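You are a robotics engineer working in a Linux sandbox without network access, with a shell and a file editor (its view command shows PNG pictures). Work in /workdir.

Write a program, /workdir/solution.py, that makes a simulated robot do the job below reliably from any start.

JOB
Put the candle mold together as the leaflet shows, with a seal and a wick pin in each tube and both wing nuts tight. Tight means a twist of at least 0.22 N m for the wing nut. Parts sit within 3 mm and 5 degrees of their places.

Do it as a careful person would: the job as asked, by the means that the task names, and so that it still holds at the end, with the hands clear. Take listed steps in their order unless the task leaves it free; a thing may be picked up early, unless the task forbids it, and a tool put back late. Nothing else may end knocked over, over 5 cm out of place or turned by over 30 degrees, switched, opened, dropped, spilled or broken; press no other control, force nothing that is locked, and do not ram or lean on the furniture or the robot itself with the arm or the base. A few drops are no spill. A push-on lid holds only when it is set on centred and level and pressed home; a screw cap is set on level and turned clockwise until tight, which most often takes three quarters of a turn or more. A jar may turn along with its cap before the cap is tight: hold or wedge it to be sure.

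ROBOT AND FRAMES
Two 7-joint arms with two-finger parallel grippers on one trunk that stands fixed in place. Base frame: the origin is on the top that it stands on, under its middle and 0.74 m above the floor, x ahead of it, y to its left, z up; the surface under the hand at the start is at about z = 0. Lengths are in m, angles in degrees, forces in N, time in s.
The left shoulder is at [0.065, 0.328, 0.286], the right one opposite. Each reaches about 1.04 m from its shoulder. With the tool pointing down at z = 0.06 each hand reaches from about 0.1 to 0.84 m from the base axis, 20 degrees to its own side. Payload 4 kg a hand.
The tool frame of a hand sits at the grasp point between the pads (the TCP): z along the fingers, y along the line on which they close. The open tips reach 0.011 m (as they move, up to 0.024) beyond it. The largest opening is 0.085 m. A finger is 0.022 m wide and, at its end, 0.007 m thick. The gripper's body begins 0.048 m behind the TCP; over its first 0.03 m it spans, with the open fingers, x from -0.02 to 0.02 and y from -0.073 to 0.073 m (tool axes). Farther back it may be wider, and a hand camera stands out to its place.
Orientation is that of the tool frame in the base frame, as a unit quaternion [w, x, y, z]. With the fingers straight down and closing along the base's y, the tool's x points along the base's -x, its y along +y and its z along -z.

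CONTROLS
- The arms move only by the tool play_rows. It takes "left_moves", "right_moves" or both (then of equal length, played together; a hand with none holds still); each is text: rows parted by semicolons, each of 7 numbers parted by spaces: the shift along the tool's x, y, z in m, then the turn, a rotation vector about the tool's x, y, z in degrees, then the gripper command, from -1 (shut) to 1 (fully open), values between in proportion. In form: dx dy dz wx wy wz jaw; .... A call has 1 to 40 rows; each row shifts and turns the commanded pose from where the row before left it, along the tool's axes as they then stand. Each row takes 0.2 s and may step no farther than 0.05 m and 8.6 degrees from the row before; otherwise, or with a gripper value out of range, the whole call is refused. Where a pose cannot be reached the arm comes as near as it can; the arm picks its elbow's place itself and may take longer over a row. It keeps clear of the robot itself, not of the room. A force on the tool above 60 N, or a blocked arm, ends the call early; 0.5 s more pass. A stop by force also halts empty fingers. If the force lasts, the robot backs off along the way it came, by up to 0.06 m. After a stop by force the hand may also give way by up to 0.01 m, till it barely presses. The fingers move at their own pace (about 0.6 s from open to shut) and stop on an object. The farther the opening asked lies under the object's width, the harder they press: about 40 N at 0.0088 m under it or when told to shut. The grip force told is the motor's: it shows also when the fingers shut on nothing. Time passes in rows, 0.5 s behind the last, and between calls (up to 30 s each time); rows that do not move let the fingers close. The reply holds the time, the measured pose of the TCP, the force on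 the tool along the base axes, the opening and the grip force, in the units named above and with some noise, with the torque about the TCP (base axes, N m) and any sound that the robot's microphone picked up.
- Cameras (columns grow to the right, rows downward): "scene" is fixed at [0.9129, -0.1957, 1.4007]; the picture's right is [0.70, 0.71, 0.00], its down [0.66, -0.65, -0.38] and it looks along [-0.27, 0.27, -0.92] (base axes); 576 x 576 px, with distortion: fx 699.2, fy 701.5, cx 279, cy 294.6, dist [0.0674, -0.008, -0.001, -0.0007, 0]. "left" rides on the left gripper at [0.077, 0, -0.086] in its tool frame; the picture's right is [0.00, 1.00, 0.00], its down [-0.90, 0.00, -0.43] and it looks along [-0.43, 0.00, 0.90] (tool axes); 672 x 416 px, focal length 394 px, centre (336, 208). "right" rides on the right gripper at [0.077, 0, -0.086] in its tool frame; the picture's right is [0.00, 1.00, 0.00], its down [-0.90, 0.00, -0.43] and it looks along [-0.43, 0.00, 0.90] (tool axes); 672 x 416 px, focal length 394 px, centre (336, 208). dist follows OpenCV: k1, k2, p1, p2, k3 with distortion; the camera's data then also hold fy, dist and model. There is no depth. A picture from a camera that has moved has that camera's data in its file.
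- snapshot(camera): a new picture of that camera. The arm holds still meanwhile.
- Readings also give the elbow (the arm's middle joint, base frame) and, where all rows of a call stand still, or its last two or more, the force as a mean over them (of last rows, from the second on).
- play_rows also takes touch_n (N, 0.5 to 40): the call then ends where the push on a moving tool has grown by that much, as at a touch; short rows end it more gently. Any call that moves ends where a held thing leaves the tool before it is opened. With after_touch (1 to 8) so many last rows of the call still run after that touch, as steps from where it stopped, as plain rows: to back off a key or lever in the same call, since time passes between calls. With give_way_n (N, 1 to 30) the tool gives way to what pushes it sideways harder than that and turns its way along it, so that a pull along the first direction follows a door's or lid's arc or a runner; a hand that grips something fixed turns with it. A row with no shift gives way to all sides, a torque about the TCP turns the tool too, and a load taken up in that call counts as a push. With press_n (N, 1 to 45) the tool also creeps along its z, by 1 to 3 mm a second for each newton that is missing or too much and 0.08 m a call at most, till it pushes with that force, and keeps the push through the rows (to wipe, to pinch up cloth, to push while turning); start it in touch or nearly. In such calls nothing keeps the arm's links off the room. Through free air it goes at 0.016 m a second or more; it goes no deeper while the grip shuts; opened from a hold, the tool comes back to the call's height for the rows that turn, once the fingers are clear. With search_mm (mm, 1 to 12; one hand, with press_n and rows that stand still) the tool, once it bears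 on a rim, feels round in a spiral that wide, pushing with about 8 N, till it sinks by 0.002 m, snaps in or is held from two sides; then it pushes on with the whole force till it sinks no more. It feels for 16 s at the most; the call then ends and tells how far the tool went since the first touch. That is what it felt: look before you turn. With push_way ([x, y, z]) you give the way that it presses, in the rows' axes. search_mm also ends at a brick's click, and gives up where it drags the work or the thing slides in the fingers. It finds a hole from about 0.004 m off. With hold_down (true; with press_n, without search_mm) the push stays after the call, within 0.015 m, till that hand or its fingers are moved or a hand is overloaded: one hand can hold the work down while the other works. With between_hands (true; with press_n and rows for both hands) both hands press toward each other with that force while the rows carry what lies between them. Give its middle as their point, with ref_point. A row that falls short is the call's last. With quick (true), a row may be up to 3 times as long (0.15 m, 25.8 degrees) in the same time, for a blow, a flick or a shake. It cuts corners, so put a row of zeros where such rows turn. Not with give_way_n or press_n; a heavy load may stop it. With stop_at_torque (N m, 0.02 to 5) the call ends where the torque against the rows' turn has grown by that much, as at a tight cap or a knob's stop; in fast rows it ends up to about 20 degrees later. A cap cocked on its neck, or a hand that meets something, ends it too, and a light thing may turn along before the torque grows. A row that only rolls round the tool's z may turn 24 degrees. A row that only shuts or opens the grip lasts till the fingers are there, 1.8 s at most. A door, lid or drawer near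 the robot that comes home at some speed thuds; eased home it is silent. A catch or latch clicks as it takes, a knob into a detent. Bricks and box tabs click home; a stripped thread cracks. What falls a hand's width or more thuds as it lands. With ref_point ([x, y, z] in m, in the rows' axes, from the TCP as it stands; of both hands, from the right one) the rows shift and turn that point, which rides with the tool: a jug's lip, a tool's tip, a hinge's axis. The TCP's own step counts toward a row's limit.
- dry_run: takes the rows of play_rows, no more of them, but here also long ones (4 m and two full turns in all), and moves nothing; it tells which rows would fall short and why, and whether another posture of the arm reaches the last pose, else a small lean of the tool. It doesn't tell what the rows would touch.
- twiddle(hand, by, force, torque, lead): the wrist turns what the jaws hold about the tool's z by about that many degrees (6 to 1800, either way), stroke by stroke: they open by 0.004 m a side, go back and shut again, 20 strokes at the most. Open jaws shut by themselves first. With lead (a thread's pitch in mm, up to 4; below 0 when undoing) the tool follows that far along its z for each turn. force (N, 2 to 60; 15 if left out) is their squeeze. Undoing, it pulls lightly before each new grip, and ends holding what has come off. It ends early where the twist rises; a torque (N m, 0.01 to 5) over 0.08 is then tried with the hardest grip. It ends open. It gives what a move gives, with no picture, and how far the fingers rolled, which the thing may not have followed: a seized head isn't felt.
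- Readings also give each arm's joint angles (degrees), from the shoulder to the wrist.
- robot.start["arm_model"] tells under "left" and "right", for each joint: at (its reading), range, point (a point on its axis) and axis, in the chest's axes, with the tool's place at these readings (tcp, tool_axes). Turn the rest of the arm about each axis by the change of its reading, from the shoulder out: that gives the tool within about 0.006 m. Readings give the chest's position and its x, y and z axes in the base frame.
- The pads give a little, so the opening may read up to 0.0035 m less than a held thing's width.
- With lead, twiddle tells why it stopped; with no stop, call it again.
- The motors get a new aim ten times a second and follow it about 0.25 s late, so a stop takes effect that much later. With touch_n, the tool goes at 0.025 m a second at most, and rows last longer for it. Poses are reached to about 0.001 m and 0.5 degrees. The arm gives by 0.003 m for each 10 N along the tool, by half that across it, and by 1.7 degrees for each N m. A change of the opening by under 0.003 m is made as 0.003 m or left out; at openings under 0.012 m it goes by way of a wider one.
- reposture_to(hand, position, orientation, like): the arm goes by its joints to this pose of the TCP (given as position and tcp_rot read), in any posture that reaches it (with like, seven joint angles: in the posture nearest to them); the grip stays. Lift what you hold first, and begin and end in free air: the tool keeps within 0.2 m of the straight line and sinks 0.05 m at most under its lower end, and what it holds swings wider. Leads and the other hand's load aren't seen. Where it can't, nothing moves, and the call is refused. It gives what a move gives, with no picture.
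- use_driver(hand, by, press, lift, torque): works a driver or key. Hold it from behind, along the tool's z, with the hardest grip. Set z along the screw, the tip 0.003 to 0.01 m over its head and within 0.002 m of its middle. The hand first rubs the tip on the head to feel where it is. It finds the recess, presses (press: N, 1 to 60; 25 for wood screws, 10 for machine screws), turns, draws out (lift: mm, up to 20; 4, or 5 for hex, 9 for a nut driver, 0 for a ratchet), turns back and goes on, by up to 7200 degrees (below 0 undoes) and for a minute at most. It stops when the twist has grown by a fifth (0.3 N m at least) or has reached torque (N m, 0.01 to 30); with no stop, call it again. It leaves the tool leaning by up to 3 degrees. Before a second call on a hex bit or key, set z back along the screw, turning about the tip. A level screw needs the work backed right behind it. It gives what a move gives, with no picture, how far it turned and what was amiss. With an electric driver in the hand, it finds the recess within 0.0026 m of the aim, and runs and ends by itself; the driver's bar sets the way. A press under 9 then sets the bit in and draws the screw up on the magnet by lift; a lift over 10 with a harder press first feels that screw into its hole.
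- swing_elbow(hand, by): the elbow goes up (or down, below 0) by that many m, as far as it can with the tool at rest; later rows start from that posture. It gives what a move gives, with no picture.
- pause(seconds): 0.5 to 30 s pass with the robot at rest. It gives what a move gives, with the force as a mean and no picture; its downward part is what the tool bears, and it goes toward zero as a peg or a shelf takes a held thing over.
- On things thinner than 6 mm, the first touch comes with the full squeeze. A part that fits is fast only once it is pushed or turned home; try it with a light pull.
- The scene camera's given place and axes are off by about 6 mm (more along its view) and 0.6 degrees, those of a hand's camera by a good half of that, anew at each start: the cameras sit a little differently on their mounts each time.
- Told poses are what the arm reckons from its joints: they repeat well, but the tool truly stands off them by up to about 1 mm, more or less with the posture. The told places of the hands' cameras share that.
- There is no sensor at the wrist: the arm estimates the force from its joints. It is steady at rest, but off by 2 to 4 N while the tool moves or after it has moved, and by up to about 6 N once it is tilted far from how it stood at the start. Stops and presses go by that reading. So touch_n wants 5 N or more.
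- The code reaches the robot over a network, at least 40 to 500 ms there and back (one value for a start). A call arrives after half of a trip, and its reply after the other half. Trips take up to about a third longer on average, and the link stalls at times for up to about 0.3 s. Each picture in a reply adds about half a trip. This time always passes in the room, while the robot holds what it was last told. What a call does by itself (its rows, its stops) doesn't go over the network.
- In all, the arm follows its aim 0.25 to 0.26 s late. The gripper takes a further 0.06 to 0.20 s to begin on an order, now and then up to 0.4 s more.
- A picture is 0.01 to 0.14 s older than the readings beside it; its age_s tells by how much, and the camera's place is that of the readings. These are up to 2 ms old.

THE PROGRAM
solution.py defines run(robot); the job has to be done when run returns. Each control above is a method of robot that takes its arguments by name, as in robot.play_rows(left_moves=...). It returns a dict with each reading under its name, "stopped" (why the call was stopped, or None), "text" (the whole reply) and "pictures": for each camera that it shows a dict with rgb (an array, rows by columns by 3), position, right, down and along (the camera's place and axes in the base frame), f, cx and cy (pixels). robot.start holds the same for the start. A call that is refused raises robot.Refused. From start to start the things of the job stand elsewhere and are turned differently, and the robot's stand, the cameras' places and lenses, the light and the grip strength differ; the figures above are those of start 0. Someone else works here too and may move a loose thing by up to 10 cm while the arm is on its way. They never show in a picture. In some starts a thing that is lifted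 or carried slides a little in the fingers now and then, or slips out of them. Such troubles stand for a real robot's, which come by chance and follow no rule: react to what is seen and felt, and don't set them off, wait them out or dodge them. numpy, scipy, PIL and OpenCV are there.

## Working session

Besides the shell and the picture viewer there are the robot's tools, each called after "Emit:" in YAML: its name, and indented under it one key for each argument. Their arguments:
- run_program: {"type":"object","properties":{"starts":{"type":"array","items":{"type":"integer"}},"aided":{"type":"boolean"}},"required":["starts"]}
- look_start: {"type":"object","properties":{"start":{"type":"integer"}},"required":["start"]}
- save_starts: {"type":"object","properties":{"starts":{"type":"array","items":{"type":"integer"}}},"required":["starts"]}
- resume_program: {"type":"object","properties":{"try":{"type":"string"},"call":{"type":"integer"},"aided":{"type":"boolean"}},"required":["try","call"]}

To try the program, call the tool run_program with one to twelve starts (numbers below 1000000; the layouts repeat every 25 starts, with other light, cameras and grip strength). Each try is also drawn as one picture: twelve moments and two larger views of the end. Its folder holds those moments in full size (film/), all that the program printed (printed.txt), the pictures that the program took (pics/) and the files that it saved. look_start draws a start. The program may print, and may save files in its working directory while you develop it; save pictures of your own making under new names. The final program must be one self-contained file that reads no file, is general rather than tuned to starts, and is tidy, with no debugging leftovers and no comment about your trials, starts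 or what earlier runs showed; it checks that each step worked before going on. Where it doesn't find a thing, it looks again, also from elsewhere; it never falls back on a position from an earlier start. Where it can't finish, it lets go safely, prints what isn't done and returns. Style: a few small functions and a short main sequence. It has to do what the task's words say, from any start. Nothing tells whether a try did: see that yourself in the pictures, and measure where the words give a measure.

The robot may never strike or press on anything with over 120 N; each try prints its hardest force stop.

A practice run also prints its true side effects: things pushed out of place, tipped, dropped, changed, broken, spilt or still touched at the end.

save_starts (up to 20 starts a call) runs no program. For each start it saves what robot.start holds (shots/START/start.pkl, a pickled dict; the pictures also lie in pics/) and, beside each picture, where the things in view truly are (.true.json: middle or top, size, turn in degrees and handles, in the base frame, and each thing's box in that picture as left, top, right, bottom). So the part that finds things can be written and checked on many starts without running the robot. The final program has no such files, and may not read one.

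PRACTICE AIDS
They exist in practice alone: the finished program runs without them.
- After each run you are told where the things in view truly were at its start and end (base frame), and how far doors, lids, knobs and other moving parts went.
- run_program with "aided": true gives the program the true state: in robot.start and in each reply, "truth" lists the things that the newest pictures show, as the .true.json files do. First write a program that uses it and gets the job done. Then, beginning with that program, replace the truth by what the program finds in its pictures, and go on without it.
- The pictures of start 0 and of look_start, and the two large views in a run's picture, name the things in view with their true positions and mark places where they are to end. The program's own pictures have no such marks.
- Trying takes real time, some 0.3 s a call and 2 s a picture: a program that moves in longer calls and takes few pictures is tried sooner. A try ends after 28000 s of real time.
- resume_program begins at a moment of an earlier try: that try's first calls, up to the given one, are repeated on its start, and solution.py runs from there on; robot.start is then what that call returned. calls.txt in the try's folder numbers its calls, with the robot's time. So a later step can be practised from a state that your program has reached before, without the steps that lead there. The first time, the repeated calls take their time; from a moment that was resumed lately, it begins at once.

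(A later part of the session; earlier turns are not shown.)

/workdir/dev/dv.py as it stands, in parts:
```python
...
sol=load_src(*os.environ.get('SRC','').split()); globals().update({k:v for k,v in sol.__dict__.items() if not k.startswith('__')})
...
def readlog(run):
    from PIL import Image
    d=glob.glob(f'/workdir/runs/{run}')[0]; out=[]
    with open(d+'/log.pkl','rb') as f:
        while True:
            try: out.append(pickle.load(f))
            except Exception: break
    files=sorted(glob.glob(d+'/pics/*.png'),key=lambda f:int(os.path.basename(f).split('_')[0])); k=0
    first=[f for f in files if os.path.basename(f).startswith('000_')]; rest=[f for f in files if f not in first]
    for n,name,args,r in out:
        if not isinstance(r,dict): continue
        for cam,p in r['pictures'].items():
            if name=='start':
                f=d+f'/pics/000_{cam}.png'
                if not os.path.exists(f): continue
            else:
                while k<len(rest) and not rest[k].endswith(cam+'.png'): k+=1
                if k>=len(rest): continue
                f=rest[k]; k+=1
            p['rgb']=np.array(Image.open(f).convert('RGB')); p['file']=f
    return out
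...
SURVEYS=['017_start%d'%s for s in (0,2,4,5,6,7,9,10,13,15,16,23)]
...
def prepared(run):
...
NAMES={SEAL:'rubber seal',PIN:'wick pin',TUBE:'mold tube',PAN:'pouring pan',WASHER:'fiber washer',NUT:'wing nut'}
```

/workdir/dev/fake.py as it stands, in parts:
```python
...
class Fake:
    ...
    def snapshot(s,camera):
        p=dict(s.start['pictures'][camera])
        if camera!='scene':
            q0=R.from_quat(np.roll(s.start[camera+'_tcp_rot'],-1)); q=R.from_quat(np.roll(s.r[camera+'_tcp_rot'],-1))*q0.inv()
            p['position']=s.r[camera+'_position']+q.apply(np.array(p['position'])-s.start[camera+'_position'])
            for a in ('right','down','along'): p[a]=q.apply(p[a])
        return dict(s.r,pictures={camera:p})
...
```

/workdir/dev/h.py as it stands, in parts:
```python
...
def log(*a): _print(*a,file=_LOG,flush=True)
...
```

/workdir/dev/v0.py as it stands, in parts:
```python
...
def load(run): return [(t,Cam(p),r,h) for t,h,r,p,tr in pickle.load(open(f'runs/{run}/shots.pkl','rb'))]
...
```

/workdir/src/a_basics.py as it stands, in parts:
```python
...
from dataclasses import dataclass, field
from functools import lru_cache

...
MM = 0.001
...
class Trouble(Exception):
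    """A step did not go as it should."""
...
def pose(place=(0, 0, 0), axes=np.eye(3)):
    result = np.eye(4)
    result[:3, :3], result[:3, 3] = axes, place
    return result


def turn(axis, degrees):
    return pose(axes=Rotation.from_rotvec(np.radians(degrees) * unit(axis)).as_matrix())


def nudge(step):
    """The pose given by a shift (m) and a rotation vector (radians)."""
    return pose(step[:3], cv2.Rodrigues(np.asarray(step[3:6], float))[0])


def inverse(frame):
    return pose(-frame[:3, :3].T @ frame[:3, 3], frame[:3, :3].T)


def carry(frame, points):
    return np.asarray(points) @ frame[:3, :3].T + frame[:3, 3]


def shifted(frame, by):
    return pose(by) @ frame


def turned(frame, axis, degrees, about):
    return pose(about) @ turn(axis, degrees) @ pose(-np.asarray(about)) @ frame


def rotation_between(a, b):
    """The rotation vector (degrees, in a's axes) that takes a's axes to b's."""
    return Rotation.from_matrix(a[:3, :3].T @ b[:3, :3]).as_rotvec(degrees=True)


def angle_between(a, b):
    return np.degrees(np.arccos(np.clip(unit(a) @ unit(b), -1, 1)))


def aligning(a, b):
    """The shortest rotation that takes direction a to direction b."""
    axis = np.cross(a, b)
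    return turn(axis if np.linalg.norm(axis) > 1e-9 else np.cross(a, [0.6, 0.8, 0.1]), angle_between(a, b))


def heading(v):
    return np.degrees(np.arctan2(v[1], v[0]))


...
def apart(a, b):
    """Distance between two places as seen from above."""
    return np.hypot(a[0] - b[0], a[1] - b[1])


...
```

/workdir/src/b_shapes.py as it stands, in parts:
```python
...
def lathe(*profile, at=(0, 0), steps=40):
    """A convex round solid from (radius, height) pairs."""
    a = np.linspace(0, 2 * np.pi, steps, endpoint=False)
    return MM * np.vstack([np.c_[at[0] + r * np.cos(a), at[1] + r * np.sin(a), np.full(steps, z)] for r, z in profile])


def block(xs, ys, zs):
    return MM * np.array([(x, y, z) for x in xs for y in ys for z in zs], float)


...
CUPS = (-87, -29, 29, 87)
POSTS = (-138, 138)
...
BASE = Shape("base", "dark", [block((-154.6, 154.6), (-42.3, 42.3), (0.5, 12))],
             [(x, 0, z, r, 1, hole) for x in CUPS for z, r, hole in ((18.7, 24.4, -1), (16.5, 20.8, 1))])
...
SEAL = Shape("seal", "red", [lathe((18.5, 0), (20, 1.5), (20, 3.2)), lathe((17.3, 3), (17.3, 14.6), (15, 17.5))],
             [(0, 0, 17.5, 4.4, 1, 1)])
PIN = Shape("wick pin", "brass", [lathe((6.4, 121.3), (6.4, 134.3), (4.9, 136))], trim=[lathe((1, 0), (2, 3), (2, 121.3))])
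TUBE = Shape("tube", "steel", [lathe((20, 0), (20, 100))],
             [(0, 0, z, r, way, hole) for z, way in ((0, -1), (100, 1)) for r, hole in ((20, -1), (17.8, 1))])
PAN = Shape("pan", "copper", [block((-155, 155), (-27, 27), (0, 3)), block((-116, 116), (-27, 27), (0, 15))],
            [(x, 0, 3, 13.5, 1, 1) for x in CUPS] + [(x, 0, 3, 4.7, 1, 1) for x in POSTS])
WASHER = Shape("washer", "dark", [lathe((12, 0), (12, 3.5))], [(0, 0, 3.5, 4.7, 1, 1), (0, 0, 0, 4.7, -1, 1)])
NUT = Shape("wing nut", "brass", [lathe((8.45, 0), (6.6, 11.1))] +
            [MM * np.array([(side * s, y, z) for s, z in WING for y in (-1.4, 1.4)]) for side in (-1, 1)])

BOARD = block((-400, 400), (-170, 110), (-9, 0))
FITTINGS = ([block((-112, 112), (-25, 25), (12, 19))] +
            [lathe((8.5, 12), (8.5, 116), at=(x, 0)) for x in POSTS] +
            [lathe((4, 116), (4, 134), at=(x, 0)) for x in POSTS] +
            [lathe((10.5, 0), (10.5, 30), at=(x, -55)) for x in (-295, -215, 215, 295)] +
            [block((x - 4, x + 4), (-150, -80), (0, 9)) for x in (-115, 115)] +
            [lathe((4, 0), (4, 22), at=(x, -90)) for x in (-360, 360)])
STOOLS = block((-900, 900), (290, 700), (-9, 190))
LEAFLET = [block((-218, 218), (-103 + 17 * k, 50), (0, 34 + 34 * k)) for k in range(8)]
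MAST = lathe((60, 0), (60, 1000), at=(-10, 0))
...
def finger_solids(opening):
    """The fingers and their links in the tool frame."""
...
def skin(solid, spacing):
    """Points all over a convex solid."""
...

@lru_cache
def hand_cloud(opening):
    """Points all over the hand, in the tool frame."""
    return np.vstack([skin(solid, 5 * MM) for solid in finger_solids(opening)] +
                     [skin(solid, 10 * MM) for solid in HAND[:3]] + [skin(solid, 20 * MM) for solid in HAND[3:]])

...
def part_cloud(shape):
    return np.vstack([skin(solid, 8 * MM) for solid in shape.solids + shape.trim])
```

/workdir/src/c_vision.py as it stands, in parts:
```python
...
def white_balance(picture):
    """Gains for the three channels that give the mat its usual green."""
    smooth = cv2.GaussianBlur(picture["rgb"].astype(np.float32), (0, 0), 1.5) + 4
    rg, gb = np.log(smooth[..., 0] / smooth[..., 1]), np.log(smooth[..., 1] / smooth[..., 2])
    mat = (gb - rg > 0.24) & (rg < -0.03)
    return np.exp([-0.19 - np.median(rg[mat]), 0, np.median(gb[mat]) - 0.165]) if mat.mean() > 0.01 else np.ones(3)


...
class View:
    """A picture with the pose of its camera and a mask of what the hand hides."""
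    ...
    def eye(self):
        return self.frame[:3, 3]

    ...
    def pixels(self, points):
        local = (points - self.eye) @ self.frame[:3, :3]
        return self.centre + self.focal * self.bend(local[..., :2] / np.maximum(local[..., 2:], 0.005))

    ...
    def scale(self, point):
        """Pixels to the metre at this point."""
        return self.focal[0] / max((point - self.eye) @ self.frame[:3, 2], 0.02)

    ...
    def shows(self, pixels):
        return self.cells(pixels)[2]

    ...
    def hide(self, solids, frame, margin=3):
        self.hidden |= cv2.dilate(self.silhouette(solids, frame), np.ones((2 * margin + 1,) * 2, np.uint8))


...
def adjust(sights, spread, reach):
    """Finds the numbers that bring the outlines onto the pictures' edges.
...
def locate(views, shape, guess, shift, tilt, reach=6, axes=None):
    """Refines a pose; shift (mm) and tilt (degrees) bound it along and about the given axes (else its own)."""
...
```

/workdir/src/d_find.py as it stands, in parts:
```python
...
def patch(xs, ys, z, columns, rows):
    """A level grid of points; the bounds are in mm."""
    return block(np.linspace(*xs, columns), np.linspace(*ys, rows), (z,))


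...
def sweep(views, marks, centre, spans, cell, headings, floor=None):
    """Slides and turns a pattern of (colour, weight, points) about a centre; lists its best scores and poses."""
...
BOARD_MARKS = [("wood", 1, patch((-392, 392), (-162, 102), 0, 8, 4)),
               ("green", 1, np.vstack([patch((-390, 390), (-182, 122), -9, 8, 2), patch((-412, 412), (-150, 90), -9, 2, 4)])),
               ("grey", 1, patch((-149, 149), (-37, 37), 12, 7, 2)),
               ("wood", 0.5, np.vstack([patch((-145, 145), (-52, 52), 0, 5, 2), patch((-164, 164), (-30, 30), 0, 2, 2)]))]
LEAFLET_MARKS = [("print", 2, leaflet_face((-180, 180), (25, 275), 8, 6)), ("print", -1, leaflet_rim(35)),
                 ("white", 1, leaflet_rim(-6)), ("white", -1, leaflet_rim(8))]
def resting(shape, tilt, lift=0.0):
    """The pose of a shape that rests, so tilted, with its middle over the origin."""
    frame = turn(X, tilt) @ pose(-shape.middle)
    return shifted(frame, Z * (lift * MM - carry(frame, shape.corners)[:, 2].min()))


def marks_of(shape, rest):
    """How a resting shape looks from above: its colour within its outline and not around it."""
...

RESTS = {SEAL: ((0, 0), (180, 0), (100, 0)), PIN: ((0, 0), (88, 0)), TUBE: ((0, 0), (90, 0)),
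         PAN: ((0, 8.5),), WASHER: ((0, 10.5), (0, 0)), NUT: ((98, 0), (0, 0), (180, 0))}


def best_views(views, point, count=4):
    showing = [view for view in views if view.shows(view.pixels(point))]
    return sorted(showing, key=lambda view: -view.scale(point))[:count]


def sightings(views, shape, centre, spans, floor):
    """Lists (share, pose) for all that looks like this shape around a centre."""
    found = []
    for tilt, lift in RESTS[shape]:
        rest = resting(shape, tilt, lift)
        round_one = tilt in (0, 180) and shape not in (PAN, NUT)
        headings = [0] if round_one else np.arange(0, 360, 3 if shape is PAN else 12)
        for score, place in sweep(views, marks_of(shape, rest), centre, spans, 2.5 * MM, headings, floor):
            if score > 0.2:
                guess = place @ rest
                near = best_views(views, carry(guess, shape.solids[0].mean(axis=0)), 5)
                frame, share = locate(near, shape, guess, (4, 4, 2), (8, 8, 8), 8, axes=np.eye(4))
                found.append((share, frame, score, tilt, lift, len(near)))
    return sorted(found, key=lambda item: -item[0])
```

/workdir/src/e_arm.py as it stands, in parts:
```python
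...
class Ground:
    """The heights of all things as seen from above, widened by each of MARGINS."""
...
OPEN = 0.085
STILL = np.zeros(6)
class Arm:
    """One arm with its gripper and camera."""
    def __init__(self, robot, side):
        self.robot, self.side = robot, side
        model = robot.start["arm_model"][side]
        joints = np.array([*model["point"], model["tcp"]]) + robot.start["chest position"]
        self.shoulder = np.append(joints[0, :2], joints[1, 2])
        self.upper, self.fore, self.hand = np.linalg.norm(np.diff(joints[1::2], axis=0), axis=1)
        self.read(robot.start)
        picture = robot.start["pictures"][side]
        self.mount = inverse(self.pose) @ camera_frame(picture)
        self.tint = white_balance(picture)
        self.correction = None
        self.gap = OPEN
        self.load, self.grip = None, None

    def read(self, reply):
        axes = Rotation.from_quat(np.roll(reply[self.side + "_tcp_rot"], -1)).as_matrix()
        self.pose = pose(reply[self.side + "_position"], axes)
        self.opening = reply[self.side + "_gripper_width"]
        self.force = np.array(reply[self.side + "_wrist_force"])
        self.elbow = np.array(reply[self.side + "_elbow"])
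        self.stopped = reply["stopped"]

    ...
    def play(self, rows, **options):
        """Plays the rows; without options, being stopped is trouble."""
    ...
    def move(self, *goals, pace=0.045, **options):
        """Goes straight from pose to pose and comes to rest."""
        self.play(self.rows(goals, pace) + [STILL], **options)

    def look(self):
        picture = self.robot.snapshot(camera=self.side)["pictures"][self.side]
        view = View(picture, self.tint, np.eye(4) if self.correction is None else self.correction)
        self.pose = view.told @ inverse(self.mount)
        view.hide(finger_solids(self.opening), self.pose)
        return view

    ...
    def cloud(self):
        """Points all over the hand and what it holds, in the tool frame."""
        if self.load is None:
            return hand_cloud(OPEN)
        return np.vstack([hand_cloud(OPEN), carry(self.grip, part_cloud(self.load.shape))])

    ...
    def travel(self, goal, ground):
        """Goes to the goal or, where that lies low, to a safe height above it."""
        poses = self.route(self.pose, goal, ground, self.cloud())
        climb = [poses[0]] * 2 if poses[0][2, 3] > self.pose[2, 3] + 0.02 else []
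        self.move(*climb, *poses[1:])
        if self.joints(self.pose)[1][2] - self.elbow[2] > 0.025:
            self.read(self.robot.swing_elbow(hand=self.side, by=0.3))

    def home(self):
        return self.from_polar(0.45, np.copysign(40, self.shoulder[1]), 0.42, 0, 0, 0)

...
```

```bash
cd /workdir; mkdir -p bak; cp -r src bak/src_0; python - <<'E'
s=open('src/d_find.py').read()
s=s[:s.index('RESTS = {')]+'''RESTS = {SEAL: ((0, 0), (180, 0), (100, 0)), PIN: ((0, 0), (88, 0)), TUBE: ((0, 0), (90, 0)),
         PAN: ((0, 8.5),), WASHER: ((0, 10.5), (0, 0)), NUT: ((98, 0), (114, 0), (0, 0), (180, 0))}


def lowest(shape, frame):
    return carry(frame, shape.corners)[:, 2].min()


def at_rest(shape, frame, floor):
    """The nearest pose in which the shape would rest on level ground."""
    middle, axis = carry(frame, shape.middle), frame[:3, 2]
    level = floor(middle)
    tilt, lift = min(RESTS[shape], key=lambda rest: abs(rest[0] - angle_between(axis, Z)) +
                     abs(rest[1] - (lowest(shape, frame) - level) / MM))
    upright = (turn(Z, heading(axis)) @ turn(Y, tilt))[:3, 2]
    frame = pose(middle) @ aligning(axis, upright) @ pose(-middle) @ frame
    return shifted(frame, Z * (level + lift * MM - lowest(shape, frame)))


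def first_good(fits):
    """Of (pose, share) pairs the first, unless a later one fits clearly better."""
    return max(enumerate(fits), key=lambda item: item[1][1] - 0.07 * min(item[0], 1))[1]


def best_views(views, point, count):
    showing = [view for view in views if view.shows(view.pixels(point))]
    return sorted(showing, key=lambda view: -view.scale(point))[:count]


def standing_pin(views, guess, sockets):
    """The pose of a pin that leans in one of the sockets, from where its head is."""
    head = carry(guess, PIN.solids[0].mean(axis=0))
    foot = min(sockets, key=lambda socket: apart(socket, head))
    frame, share = locate(views, PIN, pose([*head[:2], foot[2]]), (4, 4, 0), 0, 10)
    frame = pose(foot) @ aligning(Z, frame[:3, 3] - foot + Z * PIN.solids[0][:, 2].mean())
    spin = turn(Z, heading((inverse(frame) @ guess)[:3, 0]))
    return frame @ spin, share * (angle_between(frame[:3, 2], Z) < 8)


def refit(views, shape, guess, floor, sockets, tilt=10):
    """Refines the pose of a thing that lies about; tilt bounds how far it may be from the guess."""
    if shape is PIN and guess[2, 2] > 0.9:
        return standing_pin(views, guess, sockets)
    fits = [locate(views, shape, at_rest(shape, guess, floor), (4, 4, 0), (0, 0, 8), 8, np.eye(4)),
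            locate(views, shape, guess, (4, 4, 0.3 * tilt), (tilt, tilt, 8), 8, np.eye(4))]
    if max(share for _, share in fits) < 0.75 and len(views) > 1:
        middle = carry(guess, shape.middle) + 4 * MM * Z
        fits += [locate(views, shape, turned(guess, axis, degrees, middle), 4, tilt, 8)
                 for axis in (guess[:3, 0], np.cross(guess[:3, 0], Z)) for degrees in (-16, 16)]
    return first_good(fits)


def sightings(views, shape, centre, spans, floor, sockets):
    """The poses of all that looks like this shape around a centre, the likeliest first."""
    found = []
    for tilt, lift in RESTS[shape]:
        rest = resting(shape, tilt, lift)
        round_one = tilt in (0, 180) and shape not in (PAN, NUT)
        headings = [0] if round_one else np.arange(0, 360, 3 if shape is PAN else 12)
        for score, place in sweep(views, marks_of(shape, rest), centre, spans, 2.5 * MM, headings, floor):
            near = best_views(views, carry(place @ rest, shape.solids[0].mean(axis=0)), 5)
            if score > (0.12 if shape is TUBE and round_one else 0.3) and len(near) >= (1 if shape is PIN and round_one else 2):
                frame, share = refit(near, shape, place @ rest, floor, sockets)
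                found.append((share + min(score, 0.5), frame))
    return [frame for merit, frame in sorted(found, key=lambda item: -item[0]) if merit > 0.9]
'''
open('src/d_find.py','w').write(s)

s=open('src/b_shapes.py').read()
s=s.replace('''BOARD = block(''','''KIT = {SEAL: 4, PIN: 4, TUBE: 4, PAN: 1, WASHER: 2, NUT: 2}
HOLDERS = block((-295, -215, 215, 295), (-55,), (0,))
PLACES = {SEAL: block(CUPS, (0,), (14,)), PIN: block(CUPS, (0,), (14,)), TUBE: block(CUPS, (0,), (17.2,)),
          PAN: block((0,), (0,), (117.4,)), WASHER: block(POSTS, (0,), (121,)), NUT: block(POSTS, (0,), (124.8,))}

BOARD = block(''')
s=s.replace("[lathe((10.5, 0), (10.5, 30), at=(x, -55)) for x in (-295, -215, 215, 295)]","[lathe((10.5, 0), (10.5, 30), at=foot[:2] / MM) for foot in HOLDERS]")
s=s.replace('''@lru_cache
def hand_cloud(opening):
    """Points all over the hand, in the tool frame."""
    return np.vstack([skin(solid, 5 * MM) for solid in finger_solids(opening)] +
''','''@lru_cache
def hand_cloud(*openings):
    """Points all over the hand at these openings, in the tool frame."""
    return np.vstack([skin(solid, 5 * MM) for opening in openings for solid in finger_solids(opening)] +
''')
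open('src/b_shapes.py','w').write(s)

s=open('src/e_arm.py').read()
s=s.replace("self.correction = None","self.correction = np.eye(4)").replace("np.eye(4) if self.correction is None else self.correction","self.correction")
s=s.replace('''    def look(self):''','''    def settle(self, goal):
        """Goes to a pose in free air, as exactly as it can."""
        for _ in range(3):
            self.move(goal, pace=0.01)
            if np.linalg.norm((self.pose - goal)[:3, 3]) < 0.5 * MM and np.linalg.norm(rotation_between(self.pose, goal)) < 0.3:
                break

    def feel(self, goal, force=8, pace=0.02):
        """Goes toward a pose until something is in the way; returns how far above it the tool stays."""
        self.move(goal, pace=pace, touch_n=force)
        return self.pose[2, 3] - goal[2, 3]

    def lower(self, goal):
        """Goes gently to a pose where nothing should be in the way."""
        for _ in range(2):
            if self.feel(goal) < 2 * MM:
                return
        raise Trouble(f"something is in the {self.side} hand's way")

    def lift(self, by):
        self.move(shifted(self.pose, Z * by), pace=0.015)

    def jaws(self, gap):
        self.gap = gap
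        self.play([STILL])

    def look(self):''')
s=s.replace('''        if self.load is None:
            return hand_cloud(OPEN)
        return np.vstack([hand_cloud(OPEN), carry(self.grip, part_cloud(self.load.shape))])''','''        if self.load is None:
            return hand_cloud(0.0, OPEN)
        return np.vstack([hand_cloud(0.0, OPEN), carry(self.grip, part_cloud(self.load.shape))])''')
open('src/e_arm.py','w').write(s)
E
cat > src/f_bench.py <<'E'


# ---------------------------------------------------------------- what is where

@dataclass(eq=False)
class Part:
    shape: Shape
    frame: np.ndarray
    placed: bool = False

    @property
    def middle(self):
        return carry(self.frame, self.shape.middle)

    @property
    def solids(self):
        return [carry(self.frame, solid) for solid in self.shape.solids + self.shape.trim]


class Bench:
    """The two arms, the mold's base, the leaflet and the parts."""

    def __init__(self, robot):
        self.robot = robot
        self.arms = [Arm(robot, "left"), Arm(robot, "right")]
        self.base = self.leaflet = None
        self.parts = []

    def ground(self, without=None):
        solids = [MAST] + [lathe((55, 0), (55, 350), at=arm.shoulder[:2] / MM) for arm in self.arms]
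        solids += [carry(self.base, solid) for solid in (BOARD, STOOLS, *BASE.solids, *FITTINGS)]
        solids += [carry(self.leaflet, solid) for solid in LEAFLET]
        carried = [without] + [arm.load for arm in self.arms]
        return Ground(solids + [solid for part in self.parts if part not in carried for solid in part.solids])

    def floor(self, shape):
        """The height of what a thing of this shape may lie on, as a function of the place."""
        pans = [part.solids[0] for part in self.parts if part.shape is PAN and part.placed and shape is not PAN]
        return partial(Ground([carry(self.base, solid) for solid in (BOARD, *BASE.solids)] + pans).heights, level=0)

    def sockets(self):
        """Where the foot of a standing pin can be."""
        return [*carry(self.base, HOLDERS), *(part.frame[:3, 3] for part in self.having(SEAL, placed=True))]

    def having(self, shape, placed):
        return [part for part in self.parts if part.shape is shape and part.placed == placed]

    def use(self, arm):
        """Takes the other arm out of this one's way."""
        for other in self.arms:
            if other is not arm and np.linalg.norm((other.pose - other.home())[:3, 3]) > 0.02:
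                other.travel(other.home(), self.ground())

    def tour(self, arm, targets, count, distance):
        self.use(arm)
        views = arm.tour(np.reshape(targets, (-1, 3)), count, distance, self.ground())
        for view in views:
            view.hide(LEAFLET, self.leaflet)
        return views

    def find_board(self):
        """Finds the board and the leaflet roughly, with the scene camera."""
        for _ in range(3):
            picture = self.robot.snapshot(camera="scene")["pictures"]["scene"]
            view = View(picture, white_balance(picture))
            boards = sweep([view], BOARD_MARKS, pose([0.5, 0, 0.009]), (0.4, 0.5), 0.008, np.arange(0, 360, 3))
            if boards and boards[0][0] > 1.5:
                self.base = boards[0][1]
                facing = pose([*self.base[:2, 3], 0]) @ turn(Z, heading(view.eye - self.base[:3, 3]) + 90)
                self.leaflet = sweep([view], LEAFLET_MARKS, facing, (0.45, 0.45), 0.007, np.arange(-110, 111, 3))[0][1]
                self.arms.sort(key=lambda arm: apart(arm.shoulder, self.base[:3, 3]))
                return
        raise Trouble("the board with the mold's base is not to be seen")

    def calibrate(self, arm, views, doubt):
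        """Finds how the arm's camera truly sits, and with that the base, whose place is in doubt by so much."""
        def seen_in(view):
            return lambda n: view.frame @ inverse(view.frame @ nudge(n[:6])) @ self.base @ nudge([*n[6:9], 0, 0, n[9]])

        spread = [0.004] * 3 + [0.006] * 3 + [doubt, doubt, 0.05 * doubt, 2 * doubt]
        numbers, share = adjust([(view, BASE, seen_in(view)) for view in views], spread, 12)
        if share < 0.5:
            raise Trouble(f"the {arm.side} camera does not show the mold's base")
        self.move_base(self.base @ nudge([*numbers[6:9], 0, 0, numbers[9]]))
        arm.correction = arm.correction @ nudge(numbers[:6])
        for view in views:
            view.frame = view.told @ arm.correction

    def move_base(self, base):
        self.base, self.leaflet = base, base @ inverse(self.base) @ self.leaflet

    def get_bearings(self):
        """Finds the base exactly, calibrates both hand cameras on it and finds the parts."""
        self.find_board()
        near, far = self.arms
        far_views, views = (self.tour(arm, carry(self.base, 0.012 * Z), 5, 0.32) for arm in (far, near))
        for _, base in sweep(views, BOARD_MARKS, self.base, (0.05, 0.05), 0.004, np.arange(-6, 7))[:1]:
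            self.move_base(base)
        self.calibrate(near, views, 0.01)
        views += self.overview(near, 1.0)
        self.calibrate(near, views, 0.01)
        self.calibrate(far, far_views, 0.0005)
        self.survey(views)

    def overview(self, arm, size):
        return self.tour(arm, carry(self.base, patch((-470, 470), (-250, 160), 10, 9, 4) * size), 14, 0.41 * size)

    def survey(self, views=()):
        """Finds all loose parts anew; while any is missing, it looks from more sides and farther out."""
        views = list(views) or self.overview(self.arms[0], 1.0)
        for arm, size in ((self.arms[1], 1.0), (self.arms[0], 1.3), (self.arms[1], 1.3), (None, 0)):
            self.recognise(views)
            if len(self.parts) == sum(KIT.values()) or arm is None:
                return
            views += self.overview(arm, size)

    def recognise(self, views):
        self.parts = [part for part in self.parts if part.placed]
        centre = self.base @ pose([0, -0.04, 0])
        for shape, count in KIT.items():
            known = self.having(shape, placed=True)
            if len(known) < count:
                for frame in sightings(views, shape, centre, (0.64, 0.38), self.floor(shape), self.sockets()):
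                    part = Part(shape, frame)
                    if len(known) < count and all(np.linalg.norm(part.middle - other.middle) > 0.022 for other in known):
                        known.append(part)
                        self.parts.append(part)

    def inspect(self, part, views, tilt=10):
        """Brings a part's pose up to date."""
        frame, share = refit(views, part.shape, part.frame, self.floor(part.shape), self.sockets(), tilt)
        if share < 0.45:
            raise Trouble(f"the {part.shape.name} is not where it was")
        part.frame = frame
E
sed -i 's/^from functools import lru_cache/from functools import lru_cache, partial\nfrom itertools import product/' src/a_basics.py
cat > tmp/a.py <<'E'
import sys,time; sys.path.insert(0,'dev')
from dv import *
import types
from multiprocessing import Pool
def bench_of(run):
    S=prepared(run); b=sol.Bench(types.SimpleNamespace(start=S.log[0][3])); b.base=S.B; b.leaflet=S.L
    b.arms.sort(key=lambda arm: apart(arm.shoulder,b.base[:3,3]))
    return S,b
def one(run):
    S,b=bench_of(run); t=time.time(); b.recognise(S.V); out=run+' %d parts %.1fs board score %.2f '%(len(b.parts),time.time()-t,sweep(S.views['scene'],BOARD_MARKS,pose([.5,.0,.009]),(.4,.5),.008,np.arange(0,360,3))[0][0])
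    for p in b.parts:
        c=p.middle; u=min([u for u in S.truth if u['name']==NAMES[p.shape]],key=lambda u:np.linalg.norm(c-u['centre']))
        e=np.linalg.norm(c-u['centre'])*1000; dt=angle_between(p.frame[:3,2],Z)-u['tilt']
        if p.shape is TUBE: dt=min(abs(dt),abs(180-angle_between(p.frame[:3,2],Z)-u['tilt']))
        if e>2 or abs(dt)>3: out+='\n    %s e%.1f tilt %.0f (%d)'%(p.shape.name,e,angle_between(p.frame[:3,2],Z),u['tilt'])
    for u in S.truth:
        if not any(NAMES[p.shape]==u['name'] and np.linalg.norm(p.middle-u['centre'])<.008 for p in b.parts): out+='\n    MISSED %s %s'%(u['name'],carry(inverse(S.B),u['centre']))
    pickle.dump((S.log[0][3],S.B,S.L,[(p.shape.name,p.frame) for p in b.parts]),open('tmp/world_%s.pkl'%run,'wb'))
    return out
if __name__=='__main__':
  with Pool(2) as p:
    for t in p.map(one,sys.argv[1:] or SURVEYS): print(t)
E
time python tmp/a.py
```

```text
017_start0 16 parts 10.8s board score 2.50 
    seal e0.4 tilt 13 (19)
    wing nut e733.6 tilt 113 (98)
    MISSED mold tube [0.4465 0.0536 0.0411]
017_start2 16 parts 12.2s board score 2.33 
    wing nut e851.5 tilt 97 (98)
    MISSED wick pin [ 0.2945 -0.0529  0.0677]
017_start4 17 parts 11.4s board score 2.53 
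    seal e2.3 tilt 17 (17)
    wing nut e759.7 tilt 114 (87)
017_start5 17 parts 11.0s board score 2.46 
017_start6 17 parts 11.4s board score 2.52 
    tube e2.9 tilt 86 (90)
    wing nut e782.1 tilt 114 (98)
    wing nut e0.8 tilt 101 (98)
017_start7 17 parts 10.6s board score 2.54 
    wing nut e1.6 tilt 94 (98)
    MISSED candle mold base [ 0.0007 -0.0001  0.067 ]
017_start9 16 parts 11.5s board score 2.52 
    tube e2.2 tilt 1 (0)
    wing nut e2.4 tilt 119 (114)
    wing nut e557.7 tilt 114 (114)
    MISSED wick pin [-0.296  -0.0551  0.0671]
017_start10 17 parts 9.7s board score 2.24 
    MISSED candle mold base [-0.0002 -0.0002  0.067 ]
    MISSED candle mold board [-0.0002 -0.0302  0.011 ]
017_start13 17 parts 12.2s board score 2.34 
    wing nut e588.1 tilt 113 (98)
017_start15 16 parts 10.5s board score 2.54 
    wing nut e731.8 tilt 99 (114)
    wing nut e1.1 tilt 108 (114)
    MISSED mold tube [0.2827 0.172  0.0102]
017_start16 17 parts 11.8s board score 2.42 
    wing nut e819.0 tilt 97 (98)
017_start23 17 parts 9.5s board score 2.33 
real	1m20.674s
user	2m36.564s
sys	0m2.734s
```

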